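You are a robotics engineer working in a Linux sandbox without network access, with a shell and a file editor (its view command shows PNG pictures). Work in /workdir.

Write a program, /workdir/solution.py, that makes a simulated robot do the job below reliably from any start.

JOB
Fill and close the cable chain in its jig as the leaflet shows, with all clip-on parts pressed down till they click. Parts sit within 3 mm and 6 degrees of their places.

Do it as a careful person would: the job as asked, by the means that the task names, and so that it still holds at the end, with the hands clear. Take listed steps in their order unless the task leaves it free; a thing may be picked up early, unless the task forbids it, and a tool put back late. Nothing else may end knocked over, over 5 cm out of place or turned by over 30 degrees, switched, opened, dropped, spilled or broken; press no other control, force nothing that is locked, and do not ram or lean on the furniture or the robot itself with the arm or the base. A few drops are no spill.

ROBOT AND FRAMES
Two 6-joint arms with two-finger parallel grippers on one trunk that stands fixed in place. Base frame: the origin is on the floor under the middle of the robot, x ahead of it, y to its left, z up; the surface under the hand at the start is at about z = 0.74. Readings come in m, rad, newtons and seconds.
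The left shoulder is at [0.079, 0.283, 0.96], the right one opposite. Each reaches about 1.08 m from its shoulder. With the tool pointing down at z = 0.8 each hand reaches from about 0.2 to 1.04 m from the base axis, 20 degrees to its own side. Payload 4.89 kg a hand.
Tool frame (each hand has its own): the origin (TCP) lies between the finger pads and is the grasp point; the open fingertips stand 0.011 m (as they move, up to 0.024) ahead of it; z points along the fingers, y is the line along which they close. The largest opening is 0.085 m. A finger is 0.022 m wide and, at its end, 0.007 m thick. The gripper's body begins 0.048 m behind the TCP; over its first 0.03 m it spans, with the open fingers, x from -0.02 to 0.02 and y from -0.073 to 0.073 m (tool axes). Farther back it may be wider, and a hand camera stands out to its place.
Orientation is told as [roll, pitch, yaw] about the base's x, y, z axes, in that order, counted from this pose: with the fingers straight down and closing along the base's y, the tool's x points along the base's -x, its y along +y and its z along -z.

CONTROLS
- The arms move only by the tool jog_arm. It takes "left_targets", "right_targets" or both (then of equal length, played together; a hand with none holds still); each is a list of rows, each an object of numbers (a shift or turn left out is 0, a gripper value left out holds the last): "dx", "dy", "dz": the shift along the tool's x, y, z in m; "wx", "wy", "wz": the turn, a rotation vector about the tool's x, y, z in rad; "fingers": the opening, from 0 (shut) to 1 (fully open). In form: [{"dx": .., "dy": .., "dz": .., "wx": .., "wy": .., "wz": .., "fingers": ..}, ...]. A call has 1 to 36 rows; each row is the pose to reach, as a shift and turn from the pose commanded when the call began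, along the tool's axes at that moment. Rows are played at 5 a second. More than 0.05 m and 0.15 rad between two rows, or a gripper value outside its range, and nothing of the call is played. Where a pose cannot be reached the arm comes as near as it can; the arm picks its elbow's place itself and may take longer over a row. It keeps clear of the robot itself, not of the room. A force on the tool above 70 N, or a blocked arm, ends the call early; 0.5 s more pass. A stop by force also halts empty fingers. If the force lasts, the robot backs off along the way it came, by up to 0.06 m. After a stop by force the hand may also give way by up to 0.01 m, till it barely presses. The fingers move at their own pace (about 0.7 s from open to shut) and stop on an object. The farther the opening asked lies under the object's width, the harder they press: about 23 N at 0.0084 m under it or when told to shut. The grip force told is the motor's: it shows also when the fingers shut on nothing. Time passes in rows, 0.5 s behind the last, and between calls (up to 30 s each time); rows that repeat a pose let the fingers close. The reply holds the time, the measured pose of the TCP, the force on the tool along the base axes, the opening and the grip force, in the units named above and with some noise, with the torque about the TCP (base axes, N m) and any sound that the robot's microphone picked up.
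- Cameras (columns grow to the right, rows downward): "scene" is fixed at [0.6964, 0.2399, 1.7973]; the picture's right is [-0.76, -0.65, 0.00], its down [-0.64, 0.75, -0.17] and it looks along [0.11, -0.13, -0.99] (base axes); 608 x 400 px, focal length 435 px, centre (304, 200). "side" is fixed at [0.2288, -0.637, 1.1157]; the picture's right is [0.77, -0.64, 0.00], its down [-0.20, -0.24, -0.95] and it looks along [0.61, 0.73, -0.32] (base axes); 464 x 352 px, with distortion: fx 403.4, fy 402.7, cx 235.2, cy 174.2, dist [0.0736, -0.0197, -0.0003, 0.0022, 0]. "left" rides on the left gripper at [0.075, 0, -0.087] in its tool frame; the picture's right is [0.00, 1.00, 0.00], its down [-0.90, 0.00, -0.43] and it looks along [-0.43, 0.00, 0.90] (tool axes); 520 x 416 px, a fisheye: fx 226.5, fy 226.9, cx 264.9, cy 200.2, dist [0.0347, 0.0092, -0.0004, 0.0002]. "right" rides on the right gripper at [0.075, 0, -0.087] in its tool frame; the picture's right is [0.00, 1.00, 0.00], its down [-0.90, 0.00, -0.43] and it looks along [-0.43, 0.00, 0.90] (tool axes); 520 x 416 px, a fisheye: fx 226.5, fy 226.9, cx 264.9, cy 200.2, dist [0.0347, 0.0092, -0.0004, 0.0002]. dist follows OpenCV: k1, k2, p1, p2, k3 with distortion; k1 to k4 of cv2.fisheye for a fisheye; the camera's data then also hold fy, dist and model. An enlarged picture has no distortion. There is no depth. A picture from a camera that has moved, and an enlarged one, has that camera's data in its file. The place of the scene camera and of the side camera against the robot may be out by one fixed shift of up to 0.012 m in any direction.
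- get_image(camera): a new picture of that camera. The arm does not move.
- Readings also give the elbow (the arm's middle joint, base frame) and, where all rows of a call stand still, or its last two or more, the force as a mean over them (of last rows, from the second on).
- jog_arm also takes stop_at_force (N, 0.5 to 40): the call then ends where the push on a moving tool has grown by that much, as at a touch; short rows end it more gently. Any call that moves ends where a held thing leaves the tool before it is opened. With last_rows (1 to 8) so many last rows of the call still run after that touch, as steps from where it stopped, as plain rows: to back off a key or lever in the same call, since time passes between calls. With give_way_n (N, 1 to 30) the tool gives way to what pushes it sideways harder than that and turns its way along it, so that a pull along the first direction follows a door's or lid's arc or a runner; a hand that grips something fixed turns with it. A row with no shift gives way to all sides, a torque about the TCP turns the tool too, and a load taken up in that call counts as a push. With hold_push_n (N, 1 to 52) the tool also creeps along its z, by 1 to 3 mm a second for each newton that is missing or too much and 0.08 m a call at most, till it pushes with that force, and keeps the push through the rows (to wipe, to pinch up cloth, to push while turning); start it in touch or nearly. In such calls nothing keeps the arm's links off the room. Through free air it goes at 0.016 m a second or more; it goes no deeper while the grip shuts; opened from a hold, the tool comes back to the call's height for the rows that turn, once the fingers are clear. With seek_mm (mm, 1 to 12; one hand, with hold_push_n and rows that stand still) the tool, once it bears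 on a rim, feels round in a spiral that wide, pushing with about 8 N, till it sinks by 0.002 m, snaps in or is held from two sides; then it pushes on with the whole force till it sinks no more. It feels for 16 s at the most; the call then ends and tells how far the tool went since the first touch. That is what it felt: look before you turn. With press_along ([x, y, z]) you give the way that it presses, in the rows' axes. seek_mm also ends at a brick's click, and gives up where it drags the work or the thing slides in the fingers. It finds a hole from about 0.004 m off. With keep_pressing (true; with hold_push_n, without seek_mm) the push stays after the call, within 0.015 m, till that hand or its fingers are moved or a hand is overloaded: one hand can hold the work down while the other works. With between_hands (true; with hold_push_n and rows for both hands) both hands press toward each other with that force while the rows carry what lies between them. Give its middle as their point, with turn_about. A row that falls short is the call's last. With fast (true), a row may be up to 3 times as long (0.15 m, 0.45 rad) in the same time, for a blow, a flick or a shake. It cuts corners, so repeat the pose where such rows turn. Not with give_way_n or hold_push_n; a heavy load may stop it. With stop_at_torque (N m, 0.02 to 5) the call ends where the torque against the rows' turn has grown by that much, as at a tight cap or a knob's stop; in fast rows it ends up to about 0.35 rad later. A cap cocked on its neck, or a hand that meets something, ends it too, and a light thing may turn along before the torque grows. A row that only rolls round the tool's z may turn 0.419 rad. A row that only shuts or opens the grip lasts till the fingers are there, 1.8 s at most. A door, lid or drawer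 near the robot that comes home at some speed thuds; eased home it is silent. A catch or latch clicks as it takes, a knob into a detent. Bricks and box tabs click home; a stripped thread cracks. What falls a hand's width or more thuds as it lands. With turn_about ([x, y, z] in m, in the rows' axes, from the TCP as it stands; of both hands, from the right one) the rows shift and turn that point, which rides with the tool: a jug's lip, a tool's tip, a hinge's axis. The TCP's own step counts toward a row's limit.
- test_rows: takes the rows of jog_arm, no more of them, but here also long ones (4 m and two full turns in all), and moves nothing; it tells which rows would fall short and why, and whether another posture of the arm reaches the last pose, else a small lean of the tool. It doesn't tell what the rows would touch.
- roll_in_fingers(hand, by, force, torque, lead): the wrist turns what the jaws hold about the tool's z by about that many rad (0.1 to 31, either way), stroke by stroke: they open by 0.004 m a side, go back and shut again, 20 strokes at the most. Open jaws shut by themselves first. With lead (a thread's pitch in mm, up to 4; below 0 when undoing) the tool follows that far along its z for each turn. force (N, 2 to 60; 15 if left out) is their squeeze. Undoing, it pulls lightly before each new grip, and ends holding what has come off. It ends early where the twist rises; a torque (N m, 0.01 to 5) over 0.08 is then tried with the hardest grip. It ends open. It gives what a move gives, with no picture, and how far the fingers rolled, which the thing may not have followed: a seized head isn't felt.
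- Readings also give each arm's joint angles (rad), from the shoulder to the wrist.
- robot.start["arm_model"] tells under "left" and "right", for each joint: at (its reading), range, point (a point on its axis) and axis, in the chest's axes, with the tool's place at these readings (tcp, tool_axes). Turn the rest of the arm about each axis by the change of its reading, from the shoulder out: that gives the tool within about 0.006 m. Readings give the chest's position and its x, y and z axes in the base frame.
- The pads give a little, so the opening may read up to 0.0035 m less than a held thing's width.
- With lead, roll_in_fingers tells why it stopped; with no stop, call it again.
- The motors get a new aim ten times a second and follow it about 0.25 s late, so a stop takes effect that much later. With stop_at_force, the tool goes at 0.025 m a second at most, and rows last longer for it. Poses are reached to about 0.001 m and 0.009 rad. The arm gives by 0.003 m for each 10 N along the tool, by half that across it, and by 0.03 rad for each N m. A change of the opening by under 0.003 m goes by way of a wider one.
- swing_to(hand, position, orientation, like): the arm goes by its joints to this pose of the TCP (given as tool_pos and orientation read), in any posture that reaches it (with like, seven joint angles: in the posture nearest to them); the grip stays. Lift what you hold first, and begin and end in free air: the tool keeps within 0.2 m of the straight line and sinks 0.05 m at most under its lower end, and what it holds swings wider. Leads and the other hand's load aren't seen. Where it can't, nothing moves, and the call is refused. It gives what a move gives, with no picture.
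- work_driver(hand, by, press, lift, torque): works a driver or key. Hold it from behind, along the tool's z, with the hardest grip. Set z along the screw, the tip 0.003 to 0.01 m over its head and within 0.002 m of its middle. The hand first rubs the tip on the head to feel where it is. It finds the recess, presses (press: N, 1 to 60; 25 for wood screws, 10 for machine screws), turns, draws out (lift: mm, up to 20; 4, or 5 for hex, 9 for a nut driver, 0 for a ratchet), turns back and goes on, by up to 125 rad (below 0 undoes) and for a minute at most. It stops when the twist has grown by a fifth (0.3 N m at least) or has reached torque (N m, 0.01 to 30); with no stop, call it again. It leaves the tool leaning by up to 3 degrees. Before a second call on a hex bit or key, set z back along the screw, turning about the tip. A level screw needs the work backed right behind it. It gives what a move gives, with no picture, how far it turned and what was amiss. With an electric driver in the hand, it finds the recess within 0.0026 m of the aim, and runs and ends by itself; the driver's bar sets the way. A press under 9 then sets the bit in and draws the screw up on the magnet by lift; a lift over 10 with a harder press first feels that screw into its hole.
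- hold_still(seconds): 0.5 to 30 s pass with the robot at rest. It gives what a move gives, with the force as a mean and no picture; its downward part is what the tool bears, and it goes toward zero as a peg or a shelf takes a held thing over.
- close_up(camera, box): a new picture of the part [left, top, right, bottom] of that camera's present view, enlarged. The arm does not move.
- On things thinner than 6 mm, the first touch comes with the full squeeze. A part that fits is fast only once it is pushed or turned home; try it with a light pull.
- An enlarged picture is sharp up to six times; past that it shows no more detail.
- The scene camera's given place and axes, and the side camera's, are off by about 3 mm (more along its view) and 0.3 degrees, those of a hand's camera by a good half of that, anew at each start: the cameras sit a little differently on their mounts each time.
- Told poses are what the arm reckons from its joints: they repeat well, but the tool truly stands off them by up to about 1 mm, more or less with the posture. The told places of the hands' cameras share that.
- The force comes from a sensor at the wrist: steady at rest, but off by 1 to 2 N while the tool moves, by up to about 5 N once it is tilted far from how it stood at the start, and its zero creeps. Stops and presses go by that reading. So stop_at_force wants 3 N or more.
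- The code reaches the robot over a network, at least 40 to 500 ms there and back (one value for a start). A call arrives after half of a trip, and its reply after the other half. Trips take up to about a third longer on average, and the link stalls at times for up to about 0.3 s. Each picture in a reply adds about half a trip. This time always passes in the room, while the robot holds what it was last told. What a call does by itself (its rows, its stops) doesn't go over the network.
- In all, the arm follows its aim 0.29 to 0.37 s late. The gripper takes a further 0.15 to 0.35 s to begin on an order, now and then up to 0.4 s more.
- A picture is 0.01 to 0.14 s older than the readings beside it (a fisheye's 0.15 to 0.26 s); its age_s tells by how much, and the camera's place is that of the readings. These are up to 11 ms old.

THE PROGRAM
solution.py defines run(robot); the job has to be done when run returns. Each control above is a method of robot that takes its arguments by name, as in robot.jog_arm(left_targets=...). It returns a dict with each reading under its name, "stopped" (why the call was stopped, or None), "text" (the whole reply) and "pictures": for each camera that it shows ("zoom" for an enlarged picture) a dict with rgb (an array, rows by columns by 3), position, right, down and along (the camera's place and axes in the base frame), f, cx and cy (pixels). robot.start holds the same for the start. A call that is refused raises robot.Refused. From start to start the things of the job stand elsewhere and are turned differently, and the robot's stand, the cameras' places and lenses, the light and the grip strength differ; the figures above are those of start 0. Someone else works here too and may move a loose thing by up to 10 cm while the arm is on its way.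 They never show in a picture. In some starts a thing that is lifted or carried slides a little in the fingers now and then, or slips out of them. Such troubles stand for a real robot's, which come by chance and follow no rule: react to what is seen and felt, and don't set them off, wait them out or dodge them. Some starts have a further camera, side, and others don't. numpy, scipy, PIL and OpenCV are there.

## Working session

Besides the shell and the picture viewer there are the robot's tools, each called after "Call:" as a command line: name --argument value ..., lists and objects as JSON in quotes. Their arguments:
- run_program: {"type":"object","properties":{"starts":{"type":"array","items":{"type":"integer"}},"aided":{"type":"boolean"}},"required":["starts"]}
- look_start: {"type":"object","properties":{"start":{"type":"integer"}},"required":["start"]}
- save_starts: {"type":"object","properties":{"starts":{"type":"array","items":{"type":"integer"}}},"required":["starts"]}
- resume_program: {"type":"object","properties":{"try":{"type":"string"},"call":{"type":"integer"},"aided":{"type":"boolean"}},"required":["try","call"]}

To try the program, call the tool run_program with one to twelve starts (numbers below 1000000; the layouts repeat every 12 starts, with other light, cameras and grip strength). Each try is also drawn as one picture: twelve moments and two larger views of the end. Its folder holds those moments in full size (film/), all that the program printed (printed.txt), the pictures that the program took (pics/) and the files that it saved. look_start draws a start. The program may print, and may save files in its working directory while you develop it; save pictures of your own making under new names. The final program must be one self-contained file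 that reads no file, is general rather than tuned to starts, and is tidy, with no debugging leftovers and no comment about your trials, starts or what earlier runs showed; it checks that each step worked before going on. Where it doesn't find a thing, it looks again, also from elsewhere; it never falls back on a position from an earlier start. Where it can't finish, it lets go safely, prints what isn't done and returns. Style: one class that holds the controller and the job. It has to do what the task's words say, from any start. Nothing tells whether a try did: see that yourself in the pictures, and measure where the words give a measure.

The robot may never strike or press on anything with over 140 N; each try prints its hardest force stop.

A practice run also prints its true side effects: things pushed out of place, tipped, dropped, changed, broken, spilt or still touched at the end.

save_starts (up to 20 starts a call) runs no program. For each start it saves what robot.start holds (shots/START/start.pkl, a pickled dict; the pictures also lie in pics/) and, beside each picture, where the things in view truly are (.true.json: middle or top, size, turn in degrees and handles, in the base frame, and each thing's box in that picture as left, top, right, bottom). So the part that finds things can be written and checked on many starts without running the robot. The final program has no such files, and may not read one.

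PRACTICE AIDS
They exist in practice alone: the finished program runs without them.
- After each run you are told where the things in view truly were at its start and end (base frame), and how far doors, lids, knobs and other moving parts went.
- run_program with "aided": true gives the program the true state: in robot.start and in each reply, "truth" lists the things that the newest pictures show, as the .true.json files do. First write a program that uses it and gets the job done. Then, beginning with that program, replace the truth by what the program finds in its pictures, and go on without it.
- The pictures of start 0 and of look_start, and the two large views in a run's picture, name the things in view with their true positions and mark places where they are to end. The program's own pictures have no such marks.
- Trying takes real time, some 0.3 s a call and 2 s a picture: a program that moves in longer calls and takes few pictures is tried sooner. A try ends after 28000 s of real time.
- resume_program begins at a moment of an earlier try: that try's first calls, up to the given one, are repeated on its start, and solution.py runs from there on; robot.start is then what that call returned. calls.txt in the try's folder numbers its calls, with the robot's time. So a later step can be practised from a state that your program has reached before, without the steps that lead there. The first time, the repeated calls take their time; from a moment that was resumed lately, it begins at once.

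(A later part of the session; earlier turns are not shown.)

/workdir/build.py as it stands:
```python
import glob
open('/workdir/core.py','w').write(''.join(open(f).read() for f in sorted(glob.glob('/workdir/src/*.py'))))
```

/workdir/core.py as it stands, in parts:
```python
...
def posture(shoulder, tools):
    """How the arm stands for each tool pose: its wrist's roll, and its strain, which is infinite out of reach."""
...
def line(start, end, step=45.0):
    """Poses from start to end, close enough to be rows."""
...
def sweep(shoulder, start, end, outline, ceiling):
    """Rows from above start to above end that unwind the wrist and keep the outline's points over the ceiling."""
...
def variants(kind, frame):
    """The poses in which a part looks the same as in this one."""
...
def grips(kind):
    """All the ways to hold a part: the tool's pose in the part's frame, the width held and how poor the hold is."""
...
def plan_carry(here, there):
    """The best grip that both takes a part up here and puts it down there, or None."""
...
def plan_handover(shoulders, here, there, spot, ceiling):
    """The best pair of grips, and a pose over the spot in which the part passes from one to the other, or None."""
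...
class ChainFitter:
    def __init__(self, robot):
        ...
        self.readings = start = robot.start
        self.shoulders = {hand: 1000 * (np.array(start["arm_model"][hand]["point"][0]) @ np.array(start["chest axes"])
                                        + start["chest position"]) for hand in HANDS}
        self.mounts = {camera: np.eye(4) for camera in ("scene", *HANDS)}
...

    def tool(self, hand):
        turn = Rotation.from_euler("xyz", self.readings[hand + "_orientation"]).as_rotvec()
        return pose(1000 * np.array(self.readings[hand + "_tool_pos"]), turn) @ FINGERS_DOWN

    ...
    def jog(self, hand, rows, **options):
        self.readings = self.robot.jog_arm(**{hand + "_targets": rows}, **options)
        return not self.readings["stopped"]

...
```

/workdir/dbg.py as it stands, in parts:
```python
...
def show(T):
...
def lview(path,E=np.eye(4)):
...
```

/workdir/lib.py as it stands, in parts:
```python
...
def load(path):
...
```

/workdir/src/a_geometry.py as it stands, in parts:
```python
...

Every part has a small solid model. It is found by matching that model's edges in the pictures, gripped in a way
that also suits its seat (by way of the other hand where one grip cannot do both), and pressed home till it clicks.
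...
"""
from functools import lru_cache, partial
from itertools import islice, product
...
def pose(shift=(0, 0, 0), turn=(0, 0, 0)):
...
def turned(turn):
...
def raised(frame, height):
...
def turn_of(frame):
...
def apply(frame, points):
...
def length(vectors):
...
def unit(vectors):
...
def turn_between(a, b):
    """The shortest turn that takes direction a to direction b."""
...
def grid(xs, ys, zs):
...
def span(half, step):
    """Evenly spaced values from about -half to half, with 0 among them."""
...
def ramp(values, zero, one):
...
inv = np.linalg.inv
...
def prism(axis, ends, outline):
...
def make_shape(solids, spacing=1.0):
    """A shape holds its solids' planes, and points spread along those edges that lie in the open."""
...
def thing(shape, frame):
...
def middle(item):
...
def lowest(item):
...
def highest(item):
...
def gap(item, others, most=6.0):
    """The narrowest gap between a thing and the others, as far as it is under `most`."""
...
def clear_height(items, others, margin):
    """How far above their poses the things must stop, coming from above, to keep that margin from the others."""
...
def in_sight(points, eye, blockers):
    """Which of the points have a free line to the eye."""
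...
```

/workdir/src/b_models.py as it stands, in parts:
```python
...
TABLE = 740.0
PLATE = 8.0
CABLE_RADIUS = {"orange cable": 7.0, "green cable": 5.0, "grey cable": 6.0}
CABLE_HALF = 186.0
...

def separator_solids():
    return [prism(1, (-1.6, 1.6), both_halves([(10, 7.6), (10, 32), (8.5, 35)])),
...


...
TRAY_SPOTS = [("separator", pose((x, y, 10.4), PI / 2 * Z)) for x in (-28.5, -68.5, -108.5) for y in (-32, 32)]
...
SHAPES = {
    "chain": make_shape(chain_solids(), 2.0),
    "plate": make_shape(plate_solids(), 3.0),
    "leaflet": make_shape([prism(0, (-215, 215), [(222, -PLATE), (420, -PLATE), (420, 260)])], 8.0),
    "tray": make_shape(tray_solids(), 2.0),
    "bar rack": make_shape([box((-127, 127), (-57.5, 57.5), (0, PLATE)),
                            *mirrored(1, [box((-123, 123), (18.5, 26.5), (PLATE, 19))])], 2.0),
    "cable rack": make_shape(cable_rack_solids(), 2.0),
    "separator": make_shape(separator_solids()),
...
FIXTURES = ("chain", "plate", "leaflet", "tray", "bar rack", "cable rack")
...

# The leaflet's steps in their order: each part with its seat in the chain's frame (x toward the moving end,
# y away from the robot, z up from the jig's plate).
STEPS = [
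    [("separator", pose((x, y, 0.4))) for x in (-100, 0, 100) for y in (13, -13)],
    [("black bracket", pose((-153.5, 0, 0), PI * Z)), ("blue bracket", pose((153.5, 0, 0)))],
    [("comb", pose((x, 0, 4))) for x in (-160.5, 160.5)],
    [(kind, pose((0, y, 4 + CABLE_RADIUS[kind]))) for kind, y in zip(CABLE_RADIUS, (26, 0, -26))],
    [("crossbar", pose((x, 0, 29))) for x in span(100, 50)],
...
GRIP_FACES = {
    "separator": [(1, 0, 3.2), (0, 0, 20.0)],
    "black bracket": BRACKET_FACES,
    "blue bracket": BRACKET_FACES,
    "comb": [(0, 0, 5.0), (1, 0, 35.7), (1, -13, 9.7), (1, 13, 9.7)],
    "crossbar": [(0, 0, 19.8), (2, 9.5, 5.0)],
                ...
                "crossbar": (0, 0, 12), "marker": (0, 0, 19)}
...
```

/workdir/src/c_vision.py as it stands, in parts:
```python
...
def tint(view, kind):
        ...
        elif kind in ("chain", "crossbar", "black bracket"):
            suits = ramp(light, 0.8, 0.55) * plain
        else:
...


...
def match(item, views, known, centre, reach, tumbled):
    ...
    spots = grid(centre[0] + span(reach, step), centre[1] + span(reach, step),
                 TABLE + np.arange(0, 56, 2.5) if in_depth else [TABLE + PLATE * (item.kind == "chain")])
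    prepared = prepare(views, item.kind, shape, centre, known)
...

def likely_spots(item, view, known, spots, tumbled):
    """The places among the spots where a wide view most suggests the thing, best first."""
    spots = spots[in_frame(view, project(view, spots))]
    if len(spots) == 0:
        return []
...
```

View /workdir/pics/a.png

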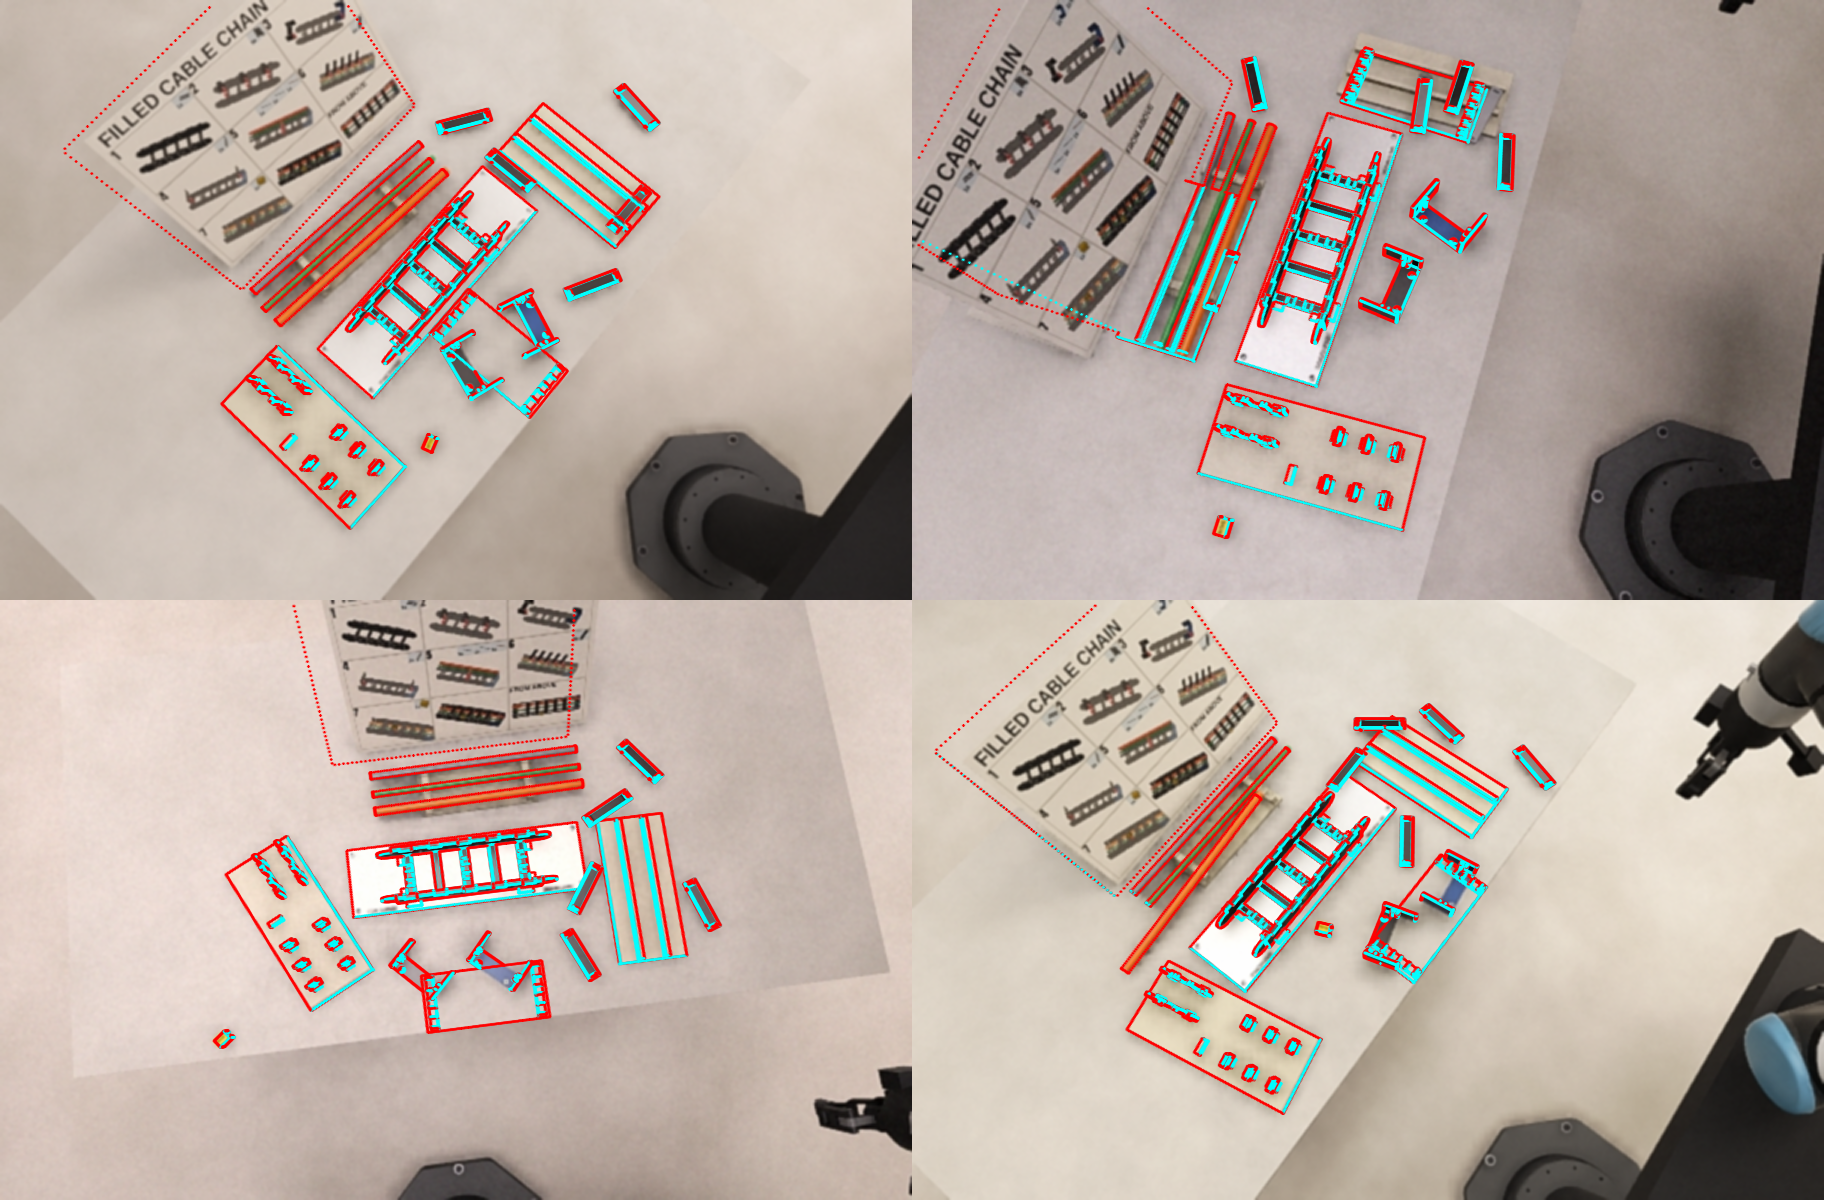

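```bash
cd /workdir && python - <<'E'
s=open('/workdir/src/c_vision.py').read()
s=s.replace("ramp(light, 0.8, 0.55) * plain","ramp(light, 0.88, 0.62) * plain")
s=s.replace('[TABLE + PLATE * (item.kind == "chain")]','[TABLE + USUAL_HEIGHT.get(item.kind, 0)]')
s=s.replace("    spots = spots[in_frame(view, project(view, spots))]\n","    spots = spots[in_frame(view, project(view, spots))] + USUAL_HEIGHT.get(item.kind, 0) * Z\n")
open('/workdir/src/c_vision.py','w').write(s)
s=open('/workdir/src/b_models.py').read()
s=s.replace("prism(0, (-215, 215), [(222, -PLATE), (420, -PLATE), (420, 260)])","prism(0, (-245, 245), [(230, -PLATE), (430, -PLATE), (430, 260)])")
s=s.replace('''
# The leaflet's steps''','''USUAL_HEIGHT = {"chain": PLATE, **dict.fromkeys(CABLE_RADIUS, 16.0)}
SEARCH_ORDER = ("chain", *CABLE_RADIUS, "cable rack", "blue bracket", "marker", "tray", "black bracket", "crossbar",
                "bar rack", "comb", "separator")

# The leaflet's steps''')
open('/workdir/src/b_models.py','w').write(s)
E
cat > src/f_job.py <<'E'
# ---------------------------------------------------------------- the controller and the job

TAKE_PLAYS = (12, 7, 3.5)  # how much wider than a part the fingers open, the roomiest first
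PUT_PLAYS = (5, 3.5)
LOCAL = (3, 3, 1.0, 0.004, 0.004, 0.008)
IN_HAND = (2.5, 0.4, 2.5, 0.015, 0.06, 0.015)
SEEK = [(0, 0), (0, 0.7), (0, -0.7), (1, 0), (-1, 0), (0, 1.5), (0, -1.5)]


class ChainFitter:
    """Drives both arms through the leaflet's steps. A step that goes wrong raises RuntimeError and is tried anew."""

    def __init__(self, robot):
        self.robot = robot
        self.readings = start = robot.start
        self.shoulders = {hand: 1000 * (np.array(start["arm_model"][hand]["point"][0]) @ np.array(start["chest axes"])
                                        + start["chest position"]) for hand in HANDS}
        self.mounts = {camera: pose() for camera in ("scene", *HANDS)}
        self.things = [Record(kind=kind, shape=SHAPES[kind], pose=None, loose=kind not in FIXTURES, checked=False,
                              false_spots=[]) for kind in (*FIXTURES, *(kind for step in STEPS for kind, _ in step))]
        self.chain = self.things[0]
        self.held = dict.fromkeys(HANDS)
        self.clicked = False

    # ---- what is known

    def tool(self, hand):
        turn = Rotation.from_euler("xyz", self.readings[hand + "_orientation"]).as_rotvec()
        return pose(1000 * np.array(self.readings[hand + "_tool_pos"]), turn) @ FINGERS_DOWN

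    def opening(self, hand):
        return 1000 * self.readings[hand + "_width"]

    def gripper(self, hand, with_camera=True):
        return thing(hand_shape(round(self.opening(hand)), with_camera), self.tool(hand))

    def others(self, *left_out):
        """The things whose places are known, without those named and those in a hand."""
        left_out += tuple(hold.part for hold in self.held.values() if hold)
        return [item for item in self.things if item.pose is not None and not any(item is out for out in left_out)]

    def ceiling(self):
        """The level over which hands and parts travel."""
        tops = [highest(item) for item in self.others() if item.kind != "leaflet"]
        return max([TABLE + 52, *tops]) + 28

    def place(self, item, frame):
        """Note a thing's pose, and the poses that follow from it."""
        if item is self.chain:
            for fixed in self.things[:3]:
                fixed.pose = frame
        if item.kind == "tray" and item.pose is None:
            parts = [part for part in self.things if part.kind in ("separator", "comb")]
            for part, (_, spot) in zip(parts, TRAY_SPOTS):
                part.pose = frame @ spot if part.pose is None else part.pose
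        item.pose = frame

    # ---- moving

    def jog(self, hand, rows, **options):
        """Play rows; tells whether they ran to their end."""
        self.readings = self.robot.jog_arm(**{hand + "_targets": rows}, **options)
        sounds = [text for text in self.readings["text"].splitlines() if text.startswith("heard")]
        self.clicked |= any("snap" in sound or "click" in sound for sound in sounds)
        hold = self.held[hand]
        if hold:
            hold.part.pose = self.tool(hand) @ inv(hold.grip)
            if self.opening(hand) < 1.2 or "left the tool" in (self.readings["stopped"] or ""):
                self.held[hand] = None
                hold.part.pose = raised(hold.part.pose, TABLE - lowest(hold.part))
                raise RuntimeError(f"the {hold.part.kind} slipped out of the fingers")
        return not self.readings["stopped"]

    def follow(self, hand, path, **options):
        start, path = self.tool(hand), path + path[-1:]
        for first in range(0, len(path), 36):
            steps = [inv(start) @ frame for frame in path[first:first + 36]]
            rows = [dict(zip(("dx", "dy", "dz", "wx", "wy", "wz"), np.r_[step[:3, 3] / 1000, turn_of(step)].tolist()))
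                    for step in steps]
            if not self.jog(hand, rows, **options):
                return False
            start = start @ steps[-1]
        return True

    def creep(self, hand, force, *legs):
        """Go through the legs, each a goal and a step, till that force is felt; tells whether the way was free."""
        path = [self.tool(hand)]
        for goal, step in legs:
            path += line(path[-1], goal, step)
        return self.follow(hand, path[1:], stop_at_force=force)

    def set_fingers(self, hand, opening):
        row = {"fingers": min(1.0, float(opening) / FULL_OPENING)}
        for _ in range(3):
            if self.jog(hand, [row, row]):
                return

    def travel(self, hand, goal):
        """Bring a hand to the goal or, where that lies among the things, straight above it."""
        if not self.held[OTHER[hand]] and not np.allclose(goal, self.parking(hand)):
            self.park(OTHER[hand])
        outline, hold = self.gripper(hand).shape.corners, self.held[hand]
        if hold:
            outline = np.vstack([outline, apply(inv(hold.grip), hold.part.shape.corners)])
        for _ in range(2):
            over = sweep(self.shoulders[hand], self.tool(hand), goal, outline, self.ceiling())
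            if self.follow(hand, line(self.tool(hand), over[0], 20) + over):
                return
        raise RuntimeError(f"the {hand} arm was stopped on its way: {self.readings['stopped']}")

    def parking(self, hand):
        return pose((450, 550 * SIDE[hand], 1000)) @ FINGERS_DOWN

    def park(self, hand):
        if length(turn_of(inv(self.tool(hand)) @ self.parking(hand))) > 0.1 or length(
                self.tool(hand)[:3, 3] - self.parking(hand)[:3, 3]) > 20:
            self.travel(hand, self.parking(hand))

    # ---- looking

    def view_of(self, camera, picture):
        hands = [self.gripper(hand, with_camera=False) for hand in HANDS]
        return make_view(picture, camera_pose(picture) @ self.mounts[camera], hands)

    def look(self, camera, point, radius):
        """An enlarged view of what lies within the radius round a point."""
        lens = self.robot.start["pictures"][camera]
        size = np.array(lens["rgb"].shape[1::-1])
        if camera == "scene":
            local = apply(inv(camera_pose(lens) @ self.mounts[camera]), point)
            centre, half = local[:2] / local[2], radius / local[2] * size / size[1]
        else:
            local = apply(inv(self.tool(camera) @ CAMERA), point)
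            centre = unit(local[:2]) * np.arctan2(length(local[:2]), local[2])
            half = np.full(2, np.arctan2(radius, length(local)))
        centre = np.clip(lens["f"] * centre + (lens["cx"], lens["cy"]), 0, size)
        corners = np.clip([centre - lens["f"] * half, centre + lens["f"] * half], 0, size).round().astype(int)
        return self.view_of(camera, self.robot.close_up(camera=camera, box=corners.ravel().tolist())["pictures"]["zoom"])

    def go_and_look(self, point, radius, earlier=(), item=None):
        """Take a hand's camera to where it sees the point well, from another side than the earlier views."""
        distance = max(240, 1.7 * radius)
        tools = np.array([pose(point, lean) @ FINGERS_DOWN @ pose(-distance * Z, 0.1 * Y) @ pose(-CAMERA[:3, 3])
                          for lean in grid(span(0.9, 0.15), span(0.9, 0.15), [0])])
        eyes = (tools @ CAMERA)[:, :3, 3]
        costs = np.array([0 if lowest(thing(hand_shape(FULL_OPENING), tool)) > self.ceiling() else 50.0 for tool in tools])
        for view in earlier:
            costs += 8 * ramp(length(unit(eyes - point) - unit(view.eye - point)), 0.62, 0)
        if item:
            marks = apply(item.pose, inner_points(item.shape))
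            near = [other for other in self.others(item) if gap(item, [other], 40) < 40]
            costs += [3 * (1 - in_sight(marks, eye, near).mean()) for eye in eyes]
        costs = np.array([costs + 0.5 * posture(self.shoulders[hand], tools).strain
                          + length(tools[:, :3, 3] - self.tool(hand)[:3, 3]) / 600 for hand in HANDS])
        if not np.isfinite(costs.min()):
            raise RuntimeError("no hand can look there")
        side, index = np.unravel_index(costs.argmin(), costs.shape)
        self.travel(HANDS[side], tools[index])
        view = self.look(HANDS[side], point, radius)
        view.camera = HANDS[side]
        return view

    def two_views(self, point, radius, earlier=(), item=None):
        first = self.go_and_look(point, radius, earlier, item)
        return [first, self.go_and_look(point, radius, [first], item)]

    def calibrate(self, hand):
        """Learn how the camera sits on its mount from where it sees the open pads."""
        self.set_fingers(hand, FULL_OPENING)
        self.park(hand)
        pads = thing(make_shape(pad_solids(self.opening(hand))), self.tool(hand))
        view = self.look(hand, pads.pose[:3, 3], 61)
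        view.hands = []
        seen = fit(pads, [view], [], 4, (3, 3, 3, 0.003, 0.003, 0.003))
        self.mounts[hand] = inv(view.pose) @ pads.pose @ inv(seen) @ view.pose

    def overviews(self):
        """Wide views of the table: first the scene camera's, then ones from the hands."""
        for hand in HANDS:
            self.park(hand)
        yield "scene", self.view_of("scene", self.robot.get_image(camera="scene")["pictures"]["scene"])
        for y in (450, 150, -150, -450):
            view = self.go_and_look(np.array([830, y, TABLE]), 280)
            yield view.camera, view

    def survey(self, wanted, tumbled=False):
        """Search the table for the wanted things; those not found stay without a pose."""
        table = grid(np.arange(590, 1110, 2.5), span(720, 2.5), [TABLE])
        for camera, wide in self.overviews():
            for item in sorted(wanted, key=lambda item: SEARCH_ORDER.index(item.kind)):
                if item.pose is not None:
                    continue
                spots, known, best = table, self.others(), Record(quality=0.0)
                cables = [middle(other) for other in known if other.kind in CABLE_RADIUS]
                if item.kind == "cable rack" and cables:
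                    spots = spots[length(spots - np.median(cables, axis=0)) < 40]
                for false_spot in item.false_spots:
                    spots = spots[length(spots - false_spot) > 35]
                for spot in likely_spots(item, wide, known, spots, tumbled):
                    view = self.look(camera, spot, item.shape.radius + 50)
                    best = max(best, match(item, [view], known, spot, 20, tumbled), key=lambda found: found.quality)
                    if best.quality > 0.75:
                        break
                if best.quality > 0.5:
                    self.place(item, best.pose)
            if all(item.pose is not None for item in wanted):
                return

    def find_chain(self):
        """Find the chain, measure it from close by, and set the scene camera right by it."""
        self.survey([self.chain])
        if self.chain.pose is None:
            raise RuntimeError("the chain is nowhere to be seen")
        if self.chain.pose[1, 0] > 0:
            self.place(self.chain, self.chain.pose @ turned(PI * Z))
        from_above, rough = self.look("scene", middle(self.chain), 190), thing(self.chain.shape, self.chain.pose)
        views = self.two_views(middle(self.chain), 185)
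        found = match(self.chain, views, [], middle(self.chain), 24, False)
        if found.quality < 0.4:
            raise RuntimeError("the chain does not look as the leaflet shows it")
        self.place(self.chain, min(variants("chain", found.pose), key=lambda frame: frame[1, 0]))
        seen = fit(rough, [from_above], [], 6, (10, 10, 10, 0.004, 0.004, 0.01))
        self.mounts["scene"] = inv(from_above.pose) @ self.chain.pose @ inv(seen) @ from_above.pose

    def inspect(self, part, reach, earlier=()):
        """Measure a part and its neighbours from two sides. Tells whether it was within reach of its noted place."""
        centre = middle(part)
        views = self.views = self.two_views(centre, max(100, part.shape.radius + reach), earlier, part)
        for other in self.others(part):
            in_view = length(middle(other) - centre) < 85 or other.shape.radius > 100
            if not other.checked and other.kind in SEARCH_ORDER[1:] and in_view and gap(part, [other], 55) < 55:
                if other.loose and other.shape.radius < 100:
                    found = match(other, views, self.others(other, part), middle(other), 10, False)
                else:
                    found = refit(other, views, self.others(other), 5, FLAT)
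                if found.quality > 0.55:
                    other.pose, other.checked = found.pose, other.loose
        found = match(part, views, self.others(part), centre, reach, True)
        part.checked = found.quality > 0.55
        if part.checked:
            part.pose = found.pose
        return part.checked

    def locate(self, part):
        """Find a part exactly: where it was last seen, then round about, then all over the table."""
        if part.pose is not None and (self.inspect(part, 20) or self.inspect(part, 110, self.views)):
            return
        for _ in range(3):
            part.pose = None
            self.survey([part], tumbled=True)
            if part.pose is None:
                break
            if self.inspect(part, 25) or self.inspect(part, 25, self.views):
                return
            part.false_spots.append(middle(part))
        part.pose, part.false_spots = None, []
        raise RuntimeError(f"the {part.kind} is nowhere to be seen")

    # ---- handling

    def close_on(self, part, way):
        self.set_fingers(way.hand, 0)
        if not max(1.2, way.width - 3) < self.opening(way.hand) < way.width + 2:
            self.set_fingers(way.hand, way.opening)
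            raise RuntimeError(f"the fingers did not close on the {part.kind} as they should")
        self.held[way.hand] = Record(part=part, grip=way.grip, opening=way.opening)

    def take(self, part, way):
        hand = way.hand
        self.travel(hand, way.tool)
        self.set_fingers(hand, way.opening)
        if not self.creep(hand, 6, (raised(way.tool, 24), 5)):
            raise RuntimeError(f"something is in the way above the {part.kind}")
        view = self.look(hand, apply(way.tool, 20 * Z), min(part.shape.radius + 25, 90))
        seen = refit(part, [view], self.others(part), 3, (1, 1, 0.3, 0.003, 0.003, 0.01), frame=way.pose)
        if seen.quality < 0.35:
            raise RuntimeError(f"the {part.kind} is no longer where it was")
        tool = seen.pose @ way.grip
        self.creep(hand, 5, (raised(tool, 22), 1), (raised(tool, 5), 4), (tool, 1.3))
        if self.tool(hand)[2, 3] > tool[2, 3] + 2.5:
            raise RuntimeError(f"the fingers met something on their way down to the {part.kind}")
        self.close_on(part, way)
        if not self.creep(hand, 15, (raised(self.tool(hand), 16), 4)):
            raise RuntimeError(f"the {part.kind} does not come free")

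    def release(self, hand, opening):
        self.held[hand] = None
        self.set_fingers(hand, opening)

    def withdraw(self, hand):
        self.creep(hand, 25, (raised(self.tool(hand), 24), 5))

    def check_hold(self, hand):
        """See how the part really lies in the fingers. Returns the view."""
        hold, tool = self.held[hand], self.tool(hand)
        view = self.look(hand, apply(tool, 45 * Z), 100)
        seen = refit(hold.part, [view], self.others(), 3, IN_HAND, tool[:3, :3])
        hold.part.pose, hold.grip = seen.pose, inv(seen.pose) @ tool
        return view

    def hand_over(self, part, plan):
        giver, taker = plan.take.hand, plan.put.hand
        self.travel(giver, plan.meeting @ plan.take.grip)
        views = [self.check_hold(giver)]
        self.set_fingers(taker, plan.put.width + 8)
        self.travel(taker, part.pose @ plan.put.grip @ pose(-90 * Z))
        self.creep(taker, 8, (part.pose @ plan.put.grip @ pose(-32 * Z), 5))
        views = [self.look(hand, middle(part), part.shape.radius + 20) for hand in HANDS]
        part.pose = refit(part, views, [], 4, FREE).pose
        self.held[giver].grip = inv(part.pose) @ self.tool(giver)
        tool = part.pose @ plan.put.grip
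        try:
            if not self.creep(taker, 6, (tool @ pose(-28 * Z), 1.5), (tool, 3)):
                raise RuntimeError(f"the second hand did not get at the {part.kind}")
            self.close_on(part, plan.put)
            self.release(giver, plan.take.width + 8)
        finally:
            for hand in (taker, giver):
                if not self.held[hand]:
                    self.follow(hand, line(self.tool(hand), self.tool(hand) @ pose(-90 * Z), 8))
        self.park(giver)

    def set_down(self, part, way):
        hand = way.hand
        self.travel(hand, way.tool)
        self.check_hold(hand)
        tool = way.pose @ self.held[hand].grip
        self.creep(hand, 3.5, (raised(tool, 40), 5), (raised(tool, 5), 5), (raised(tool, -3), 0.8))
        self.release(hand, way.width + 10)
        self.withdraw(hand)

    def insert(self, part, way, seat):
        """Lower a held part into its seat and press it home; where it meets a rim, try a little aside."""
        hand, hold = way.hand, self.held[way.hand]
        goal = self.chain.pose @ seat
        bodies = [thing(part.shape, goal), thing(hand_shape(way.opening), goal @ hold.grip)]
        hover = clear_height(bodies, self.others(), 0.8) + 8
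        self.travel(hand, way.tool)
        self.creep(hand, 5, (raised(goal, hover + 2) @ hold.grip, 5))
        self.clicked = False
        for aside in SEEK:
            for _ in range(3):
                view = self.check_hold(hand)
                chain = refit(self.chain, [view], [part, *self.others(self.chain)], 3, LOCAL)
                goal = chain.pose @ pose((*aside, 0)) @ seat
                error = apply(goal, part.shape.corners) - apply(part.pose, part.shape.corners)
                if length(error[:, :2]).max() < 1.5:
                    break
                self.creep(hand, 5, (raised(goal, hover) @ hold.grip, 1.5))
            tool = goal @ hold.grip
            if part.kind in CABLE_RADIUS:
                free = clear_height([thing(hand_shape(way.opening), tool)], self.others(), 1.0)
                self.creep(hand, 4, (raised(tool, hover - 3), 1), (raised(tool, free), 2))
                if part.pose[2, 3] < goal[2, 3] + free + 3:
                    return
            else:
                self.creep(hand, 5, (raised(tool, hover - 3), 1), (raised(tool, -8), 1.3))
                if self.clicked or self.tool(hand)[2, 3] < tool[2, 3] + 2.0:
                    if not self.clicked:
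                        self.creep(hand, 10, (raised(self.tool(hand), -9), 1))
                    return
            self.creep(hand, 20, (raised(tool, hover + 2), 4))
        raise RuntimeError(f"the {part.kind} does not go into its seat")

    def poke(self, part, tools, direction, depth, force):
        """With shut fingers in the easiest of those poses, push that deep in the direction, up to the force."""
        obstacles, best = self.others(), Record(cost=np.inf)
        for hand in HANDS:
            for tool, strain in zip(tools, posture(self.shoulders[hand], np.array(tools)).strain):
                strain += length(tool[:3, 3] - self.tool(hand)[:3, 3]) / 600
                if strain < best.cost:
                    room = min(gap(thing(hand_shape(0), pose(-5 * direction) @ tool), obstacles, 4),
                               gap(thing(hand_shape(0), tool), self.others(part), 4))
                    if room > 1 and strain - 0.3 * room + 1.2 < best.cost:
                        best = Record(cost=strain - 0.3 * room + 1.2, hand=hand, tool=tool)
        if best.cost == np.inf:
            raise RuntimeError(f"no fingertip gets at the {part.kind}")
        before = pose(-5 * direction) @ best.tool
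        self.travel(best.hand, before)
        self.set_fingers(best.hand, 0)
        if self.creep(best.hand, 5, (before, 5)):
            self.creep(best.hand, force, (pose(depth * direction) @ best.tool, 1))
            self.creep(best.hand, 25, (pose(-3 * direction) @ self.tool(best.hand), 2))
        self.withdraw(best.hand)

    def press_home(self, part):
        point, tip = apply(part.pose, PRESS_POINTS[part.kind]), tip_lead(0)
        tools = [pose(point) @ turned(turn_of(self.chain.pose)) @ turned(yaw * Z) @ FINGERS_DOWN @ turned(lean * Y)
                 @ pose((11 * np.sign(lean), 0, -tip)) for yaw in np.arange(12) * PI / 6 for lean in span(0.75, 0.15)]
        self.poke(part, tools, -Z, 16, 14)

    def push_along(self, cable, seat):
        """Push the end of a cable that sticks out till the cable lies evenly in the chain."""
        off = (inv(self.chain.pose) @ cable.pose)[:3, 3]
        way = np.sign(off[0])
        point = (way * (CABLE_HALF + 11) + off[0], off[1], seat[2, 3] - 2)
        tools = [self.chain.pose @ pose(point, lean * X) @ turned(yaw * Z) @ FINGERS_DOWN @ pose(-tip_lead(0) * Z)
                 for yaw in (0, PI) for lean in span(0.6, 0.1)]
        self.poke(cable, tools, -way * self.chain.pose[:3, 0], abs(off[0]), 6)

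    def let_go(self):
        """Put whatever is still held on a free spot of the table."""
        for hand, hold in self.held.items():
            if hold and self.creep(hand, 15, (raised(self.tool(hand), 45), 5)):
                frames = [pose(self.free_spot(hold.part), yaw * Z) @ self.levelled(hold.part) for yaw in span(3, 0.3)]
                strains = posture(self.shoulders[hand], np.array(frames) @ hold.grip).strain
                frame = frames[np.argmin(strains + abs(span(3, 0.3)))]
                self.set_down(hold.part, Record(hand=hand, pose=frame, tool=frame @ hold.grip, width=self.opening(hand)))
            elif hold:
                self.release(hand, self.opening(hand) + 4)

    # ---- planning

    def free_spot(self, part):
        """A clear place on the table in front of the jig, where both hands reach."""
        spots = apply(self.chain.pose, grid(span(400, 20), (-120, -140, -160, -180, -200), [-PLATE]))
        points = np.vstack([apply(item.pose, item.shape.points[::5]) for item in self.others(part)])
        room = np.array([length(points[:, :2] - spot[:2]).min() for spot in spots])
        return spots[np.argmax(np.minimum(room, part.shape.radius + 30) - 0.06 * abs(spots[:, 1]))]

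    def levelled(self, part):
        """The part as it would rest on the side that now faces down, about the origin."""
        axes = np.vstack([part.pose[:3, :3].T, -part.pose[:3, :3].T])
        return resting(part.shape, turned(turn_between(axes[axes[:, 2].argmax()], Z)) @ part.pose)

    def site(self, part, frames, plays):
        return site(self.shoulders, part.kind, frames, self.others(part), plays)

    def plan_seating(self, part, here, seats):
        for lift in (0, 39, 46) if part.kind in CABLE_RADIUS else (0,):
            plan = plan_carry(here, self.site(part, [raised(self.chain.pose @ seat, lift) for seat in seats], PUT_PLAYS))
            if plan:
                plan.seat = inv(self.chain.pose) @ raised(plan.put.pose, -lift)
                return plan
        return None

    def plan_resting(self, part, here):
        """A way to stand the part upright on a free spot or, failing that, to bring it there as it lies."""
        spot, upright = self.free_spot(part), resting(part.shape, self.chain.pose @ dict(sum(STEPS, []))[part.kind])
        yaws = (0,) if part.kind in CABLE_RADIUS else span(0.8, 0.4)
        there = self.site(part, [pose(spot, yaw * Z) @ upright for yaw in yaws], TAKE_PLAYS)
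        as_it_lies = [pose(spot, yaw * Z) @ self.levelled(part) for yaw in yaws]
        return (plan_carry(here, there) or plan_handover(self.shoulders, here, there, spot, self.ceiling())
                or plan_carry(here, self.site(part, as_it_lies, TAKE_PLAYS)))

    def put_aside(self, part, plan):
        if not plan:
            raise RuntimeError(f"no hand can get a hold of the {part.kind}")
        self.take(part, plan.take)
        if plan.meeting is not None:
            self.hand_over(part, plan)
        self.set_down(part, plan.put)

    def clear_away(self, part):
        self.locate(part)
        self.put_aside(part, self.plan_resting(part, self.site(part, [part.pose], TAKE_PLAYS)))

    # ---- the job

    def misfit(self, part, seat):
        """How far a part lies off a seat: the shift of its middle along the chain's axes, and the angle."""
        frame = inv(self.chain.pose) @ part.pose
        angle = min(length(turn_of(inv(seat) @ variant)) for variant in variants(part.kind, frame))
        return apply(frame, part.shape.middle) - apply(seat, part.shape.middle), angle

    def advance(self, part, seats):
        """Look at a part and do the next thing that it needs. Returns the number of its seat once it is home."""
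        self.locate(part)
        number = int(np.argmin([length(self.misfit(part, seat)[0]) for seat in seats]))
        shift, angle = self.misfit(part, seats[number])
        if part.kind in CABLE_RADIUS:
            if length(shift[1:]) < 4 and angle < 0.07:
                if abs(shift[0]) < 1.3:
                    return number
                return self.push_along(part, seats[number])
        elif length(shift[:2]) < 2.5 and shift[2] < 8 and angle < 0.2:
            if length(shift) < 2.5 and angle < 0.09 and (part.clicked or part.pressed):
                return number
            if not part.pressed:
                self.clicked = False
                self.press_home(part)
                part.clicked, part.pressed = part.clicked or self.clicked, True
                return None
        here = self.site(part, [part.pose], TAKE_PLAYS)
        plan = self.plan_seating(part, here, seats)
        places = [thing(part.shape, self.chain.pose @ seat) for seat in ([plan.seat] if plan else seats)]
        for other in self.others(part):
            if other.loose and gap(other, places, 12) < (3 if plan else 12):
                return self.clear_away(other)
        part.clicked = part.pressed = False
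        if not plan:
            return self.put_aside(part, self.plan_resting(part, here))
        self.take(part, plan.take)
        self.insert(part, plan.put, plan.seat)
        self.release(plan.put.hand, plan.put.opening)
        self.withdraw(plan.put.hand)
        part.clicked = self.clicked
        return None

    def fit_one(self, kind, seats):
        """Bring one part of that kind home, and return the number of the seat it took."""
        parts = [item for item in self.things if item.kind == kind and item.loose]
        part = max(parts, key=lambda item: -1 if item.pose is None else abs(middle(item)[1]))
        part.clicked = part.pressed = False
        for _ in range(12):
            try:
                self.let_go()
                number = self.advance(part, seats)
                if number is not None:
                    part.loose = False
                    part.pose = part.pose if kind in CABLE_RADIUS else self.chain.pose @ seats[number]
                    return number
            except (RuntimeError, self.robot.Refused) as trouble:
                print(f"Trying again: {trouble}.")
        raise RuntimeError(f"the {kind} could not be fitted")

    def run(self):
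        steps = [list(step) for step in STEPS]
        try:
            for hand in HANDS:
                self.calibrate(hand)
            self.find_chain()
            self.survey([item for item in self.things if item.pose is None])
            for step in steps:
                while step:
                    kind = step[0][0]
                    del step[self.fit_one(kind, [seat for other, seat in step if other == kind])]
            print("The chain is filled and closed.")
        except (RuntimeError, self.robot.Refused) as trouble:
            print(f"Stopped: {trouble}. Not fitted: {', '.join(kind for step in steps for kind, _ in step)}.")
        for finish in (self.let_go, *(partial(self.park, hand) for hand in HANDS)):
            with suppress(RuntimeError, self.robot.Refused):
                finish()


def run(robot):
    ChainFitter(robot).run()
E
sed -i 's/^from functools import/from contextlib import suppress\nfrom functools import/' src/a_geometry.py
python build.py && cat > t.py <<'E'
from dbg import *
NAMES={'strain relief comb':'comb','orange cable length':'orange cable','green cable length':'green cable','grey cable length':'grey cable','black end bracket':'black bracket','blue end bracket':'blue bracket'}
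for kind in GRIP_FACES:
    t0=time.time();print(kind,len(grips(kind).costs),round(time.time()-t0,1),end='; ')
print()
for k in map(int,sys.argv[1:]):
    c=ChainFitter(Record(start=pickle.load(open(f'shots/{k}/start.pkl','rb'))))
    v=lview(f'runs/007_start{k}/scene.png')
    c.look=lambda *a:v;c.overviews=lambda:[('scene',v)]
    try: poses=pickle.load(open(f'shots/{k}/poses.pkl','rb'))
    except FileNotFoundError:
        c.survey([t for t in c.things if t.kind in SEARCH_ORDER][:1]);c.place(c.chain,min(variants('chain',c.chain.pose),key=lambda f:f[1,0]))
        c.survey([t for t in c.things if t.pose is None]);poses=[t.pose for t in c.things];pickle.dump(poses,open(f'shots/{k}/poses.pkl','wb'))
    for t,p in zip(c.things,poses):t.pose=p
    print('start',k,show(c.chain.pose),'missing',[t.kind for t in c.things if t.pose is None])
    out=[]
    for step in STEPS:
        step=list(step)
        while step:
            kind=step[0][0];seats=[s for o,s in step if o==kind]
            part=max([t for t in c.things if t.kind==kind and t.loose],key=lambda item: -1 if item.pose is None else abs(middle(item)[1]))
            n=0
            if part.pose is not None:
                t0=time.time();here=c.site(part,[part.pose],TAKE_PLAYS);p=c.plan_seating(part,here,seats);tag=''
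                if p:n=int(np.argmin([length(s[:3,3]-p.seat[:3,3]) for s in seats]))
                else:p=c.plan_resting(part,here);tag='REST' if p and p.meeting is None else 'HANDOVER'
                tl=lambda w:round(np.degrees(np.arccos(-w.tool[2,2])))
                out.append(f"{kind[:4]}{tag} "+(f"{p.take.hand[0]} {p.cost:.1f} t{tl(p.take)}/{tl(p.put)} w{p.take.width:.0f}" if p else f'NONE {show(part.pose)}')+f" {time.time()-t0:.0f}s")
            part.loose=False;part.pose=c.chain.pose@seats[n];del step[n]
    print('  ',' | '.join(out))
E
export OMP_NUM_THREADS=1; python t.py 0 1 2 3 4 5 > a.txt 2>&1 & python t.py 6 7 8 9 10 11 > b.txt 2>&1; wait; cat a.txt b.txt
```

```text
separator 5862 0.1; black bracket 17748 0.4; blue bracket 17748 0.4; comb 14304 0.3; crossbar 11714 0.2; marker 4814 0.1; orange cable 2610 0.0; green cable 2610 0.0; grey cable 2610 0.0; 
start 0 [872.5 102.6 748.1] [  0.   -0.  -90.1] missing []
   sepa l 0.2 t0/0 w3 0s | sepa l 0.2 t0/0 w3 0s | sepa l 0.2 t0/0 w3 0s | sepa l 0.2 t0/0 w3 0s | sepa l 0.5 t0/0 w3 0s | sepa l 0.9 t15/15 w3 0s | blac l 1.2 t0/0 w4 0s | blue r 1.1 t0/0 w4 0s | comb l 0.1 t0/0 w5 0s | comb l 0.8 t15/15 w5 0s | oran l 0.5 t18/5 w14 15s | gree l 2.8 t28/5 w10 5s | grey l 1.6 t32/0 w12 9s | cros r 0.9 t15/15 w20 0s | cros l 2.4 t0/0 w20 4s | cros r 2.7 t30/30 w20 0s | cros r 3.4 t0/0 w20 2s | cros l 1.4 t15/15 w20 1s | mark l 0.2 t0/0 w15 0s
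start 1 [ 878.6 -152.5  748.1] [  0.   -0.  -89.9] missing []
   sepa r 0.8 t15/15 w3 1s | sepa r 0.2 t0/0 w3 0s | sepa r 0.2 t0/0 w3 0s | sepa r 0.2 t0/0 w3 0s | sepa r 0.2 t0/0 w3 0s | sepa r 0.7 t15/15 w3 0s | blac l 1.1 t0/0 w4 0s | blue r 1.1 t0/0 w4 0s | comb l 0.3 t0/0 w5 0s | comb r 1.1 t15/15 w5 0s | oran r 0.8 t23/5 w14 13s | gree r 3.1 t32/5 w10 6s | grey r 3.6 t37/0 w12 11s | cros r 0.1 t0/0 w20 0s | cros r 0.2 t0/0 w20 0s | cros r 1.4 t15/15 w20 4s | crosHANDOVER NONE [1064.2 -370.4  740. ] [-0.  -0.  30.9] 1s | cros r 1.4 t15/15 w20 1s | mark l 1.5 t15/15 w22 0s
start 2 [875.5 111.3 748.1] [  0.1   0.  -90.1] missing []
   sepa l 0.2 t0/0 w3 0s | sepa l 0.2 t0/0 w3 0s | sepa l 0.2 t0/0 w3 0s | sepa l 0.2 t0/0 w3 0s | sepa l 0.5 t0/0 w3 0s | sepa l 0.9 t15/15 w3 0s | blac l 1.1 t0/0 w4 0s | blue r 1.1 t0/0 w4 0s | comb l 0.1 t0/0 w5 0s | comb l 0.8 t15/15 w5 0s | oran l 0.5 t23/5 w14 13s | gree l 2.8 t28/5 w10 4s | grey l 2.0 t32/0 w12 8s | cros r 1.3 t15/15 w20 1s | cros l 0.1 t0/0 w20 0s | crosHANDOVER NONE [1031.6 -165.7  740. ] [-0.  -0.  45.2] 1s | cros r 3.8 t0/0 w20 3s | cros l 1.4 t15/15 w20 1s | mark l 0.2 t0/0 w15 0s
start 3 [ 874.  -101.9  748.2] [  0.   -0.  -89.8] missing []
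   sepa l 0.6 t0/0 w3 0s | sepa l 1.0 t15/15 w3 0s | sepa r 0.8 t15/15 w3 1s | sepa r 1.6 t15/15 w20 0s | sepa r 0.8 t15/15 w3 1s | sepa r 0.2 t0/0 w3 0s | blac l 1.2 t0/0 w4 0s | blue r 1.2 t0/0 w4 0s | comb l 0.1 t0/0 w5 0s | comb r 6.1 t45/45 w5 0s | oran r 0.5 t23/5 w14 12s | gree r 2.8 t28/5 w10 4s | grey r 3.1 t37/0 w12 10s | cros r 0.1 t0/0 w20 0s | cros r 2.8 t30/30 w20 0s | cros r 1.4 t15/15 w20 2s | cros r 1.3 t15/15 w20 2s | cros r 1.4 t15/15 w20 1s | mark l 0.8 t15/15 w15 0s
start 4 [ 875.3 -155.3  748. ] [  0.    0.  -90.2] missing []
   sepa l 1.0 t15/15 w3 1s | sepa r 0.8 t15/15 w3 1s | sepa r 0.2 t0/0 w3 0s | sepa r 0.5 t0/0 w3 0s | sepa r 0.2 t0/0 w3 0s | sepa r 0.6 t0/0 w3 0s | blac l 1.1 t0/0 w4 0s | blue r 1.2 t0/0 w4 0s | comb l 0.3 t0/0 w5 0s | comb r 2.9 t30/30 w5 0s | oran r 0.9 t23/5 w14 13s | gree r 3.2 t32/5 w10 5s | grey r 3.3 t43/16 w12 9s | cros r 0.1 t0/0 w20 0s | cros r 0.1 t0/0 w20 0s | cros r 3.3 t0/0 w20 4s | cros r 1.4 t15/15 w20 2s | cros r 1.6 t15/15 w20 1s | mark r 0.8 t15/15 w15 0s
start 5 [861.7  98.3 748. ] [  0.   0. -90.] missing []
   sepa l 0.2 t0/0 w3 0s | sepa l 0.2 t0/0 w3 0s | sepa l 0.2 t0/0 w3 0s | sepa l 0.2 t0/0 w3 0s | sepa l 0.3 t0/0 w3 0s | sepa l 0.8 t15/15 w3 0s | blac l 1.1 t0/0 w4 0s | blue r 1.1 t0/0 w4 0s | comb l 0.1 t0/0 w5 0s | comb l 0.8 t15/15 w5 0s | oran l 0.5 t23/5 w14 13s | gree l 2.8 t28/5 w10 4s | grey l 2.1 t37/0 w12 9s | cros r 2.5 t15/15 w20 2s | crosHANDOVER NONE [ 716.8 -164.3  740. ] [-0.   0.  88.4] 32s | cros r 1.3 t15/15 w20 1s | cros l 0.2 t0/0 w20 0s | cros l 1.4 t15/15 w20 1s | mark l 0.2 t0/0 w15 0s
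separator 5862 0.1; black bracket 17748 0.4; blue bracket 17748 0.4; comb 14304 0.3; crossbar 11714 0.2; marker 4814 0.1; orange cable 2610 0.0; green cable 2610 0.0; grey cable 2610 0.0; 
start 6 [ 866.  -101.6  748. ] [  0.   0. -90.] missing []
   sepa l 0.3 t0/0 w3 0s | sepa l 0.8 t15/15 w3 1s | sepa r 0.2 t0/0 w3 0s | sepa r 1.3 t15/15 w20 0s | sepa r 0.4 t0/0 w3 0s | sepa r 0.2 t0/0 w3 0s | blac l 1.1 t0/0 w4 0s | blue r 1.1 t0/0 w4 0s | comb l 0.1 t0/0 w5 0s | comb r 3.7 t30/30 w5 0s | oran r 0.5 t18/5 w14 14s | gree r 2.7 t23/5 w10 5s | grey r 1.6 t32/0 w12 9s | cros r 0.1 t0/0 w20 0s | cros r 1.3 t15/15 w20 0s | cros r 2.1 t0/0 w20 4s | crosHANDOVER NONE [ 806.3 -302.8  740. ] [-0.  0. 55.] 21s | crosREST r 3.0 t15/15 w20 11s | mark l 0.7 t15/15 w15 0s
start 7 [ 875.3 -106.   748.1] [  0.   -0.  -90.2] missing []
   sepa l 0.7 t15/15 w3 0s | sepa l 1.1 t15/15 w3 0s | sepa l 1.8 t15/15 w20 0s | sepa r 1.0 t15/15 w3 1s | sepa r 1.3 t15/15 w3 1s | sepa r 2.2 t30/30 w3 0s | blac l 1.1 t0/0 w4 0s | blue r 1.2 t0/0 w4 0s | comb l 0.1 t0/0 w5 0s | comb r 4.7 t30/30 w10 1s | oran r 0.5 t23/5 w14 14s | gree r 2.8 t28/5 w10 5s | grey r 2.1 t37/0 w12 9s | cros r 0.1 t0/0 w20 0s | cros r 2.8 t0/0 w20 6s | cros r 2.9 t0/0 w20 5s | cros r 1.3 t15/15 w20 2s | cros r 1.4 t15/15 w20 1s | mark r 0.2 t0/0 w15 0s
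start 8 [ 872.4 -150.7  748. ] [  0.   0. -90.] missing []
   sepa r 0.4 t0/0 w3 0s | sepa r 0.2 t0/0 w3 0s | sepa r 0.2 t0/0 w3 0s | sepa r 0.2 t0/0 w3 0s | sepa r 0.2 t0/0 w3 0s | sepa r 0.6 t0/0 w3 0s | blac r 1.1 t0/0 w4 0s | blue r 1.1 t0/0 w4 0s | comb l 0.2 t0/0 w5 0s | comb r 1.0 t15/15 w5 0s | oran r 1.4 t28/5 w14 14s | gree r 2.8 t28/5 w10 5s | grey r 2.1 t32/0 w12 8s | cros r 0.1 t0/0 w20 0s | cros r 0.1 t0/0 w20 0s | cros r 2.5 t0/0 w20 4s | cros r 1.7 t15/15 w20 3s | cros r 1.4 t15/15 w20 2s | mark r 0.2 t0/0 w15 0s
start 9 [873.6 -99.5 748.1] [  0.    0.  -89.9] missing []
   sepa l 0.5 t0/0 w3 0s | sepa l 0.9 t15/15 w3 0s | sepa l 1.7 t15/15 w20 0s | sepa r 1.6 t15/15 w3 1s | sepa r 2.2 t30/30 w3 1s | sepa r 2.6 t30/30 w3 1s | blac l 1.2 t0/0 w4 0s | blue r 1.2 t0/0 w4 0s | comb l 0.2 t0/0 w5 0s | combREST l 0.1 t0/0 w5 0s | oran r 0.9 t14/5 w14 16s | gree r 2.7 t23/5 w10 4s | grey r 1.6 t32/0 w12 9s | cros r 0.2 t0/0 w20 0s | cros r 0.2 t0/0 w20 0s | cros r 2.8 t0/0 w20 4s | cros l 1.3 t15/15 w20 2s | crosHANDOVER NONE [1113.4 -126.8  740. ] [ 0.  -0.  -8.5] 1s | mark r 0.2 t0/0 w15 0s
start 10 [873.1  97.3 748.1] [ -0.   -0.  -90.4] missing []
   sepa l 0.2 t0/0 w3 0s | sepa l 0.2 t0/0 w3 0s | sepa l 0.2 t0/0 w3 0s | sepa l 0.2 t0/0 w3 0s | sepa l 0.6 t0/0 w3 0s | sepa l 1.0 t15/15 w3 0s | blac l 1.1 t0/0 w4 0s | blue r 1.2 t0/0 w4 0s | comb l 0.1 t0/0 w5 0s | comb l 0.8 t15/15 w5 0s | oran l 1.1 t18/5 w14 15s | gree l 3.0 t28/5 w10 4s | grey l 2.6 t37/0 w12 12s | cros r 1.0 t15/15 w20 0s | cros r 1.4 t15/15 w20 1s | cros r 4.1 t30/30 w20 2s | cros l 4.2 t15/15 w20 2s | cros l 1.4 t15/15 w20 1s | mark l 0.2 t0/0 w15 0s
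start 11 [876.9 -53.3 748.1] [  0.   0. -90.] missing []
   sepa l 0.2 t0/0 w3 0s | sepa l 0.8 t15/15 w3 0s | sepa l 1.0 t15/15 w3 0s | sepa r 0.4 t0/0 w3 0s | sepa r 0.8 t15/15 w3 0s | sepa r 1.4 t15/15 w3 0s | blac l 1.2 t0/0 w4 0s | blue r 1.1 t0/0 w4 0s | comb l 0.1 t0/0 w5 0s | comb l 6.1 t45/45 w5 0s | oran r 1.3 t23/9 w14 14s | gree r 3.2 t32/5 w10 4s | grey r 3.2 t39/16 w12 10s | cros r 0.1 t0/0 w20 0s | cros r 0.9 t0/0 w20 1s | cros r 3.2 t0/0 w20 5s | cros r 3.4 t0/0 w20 3s | cros r 1.4 t15/15 w20 1s | mark l 0.3 t0/0 w15 0s
```

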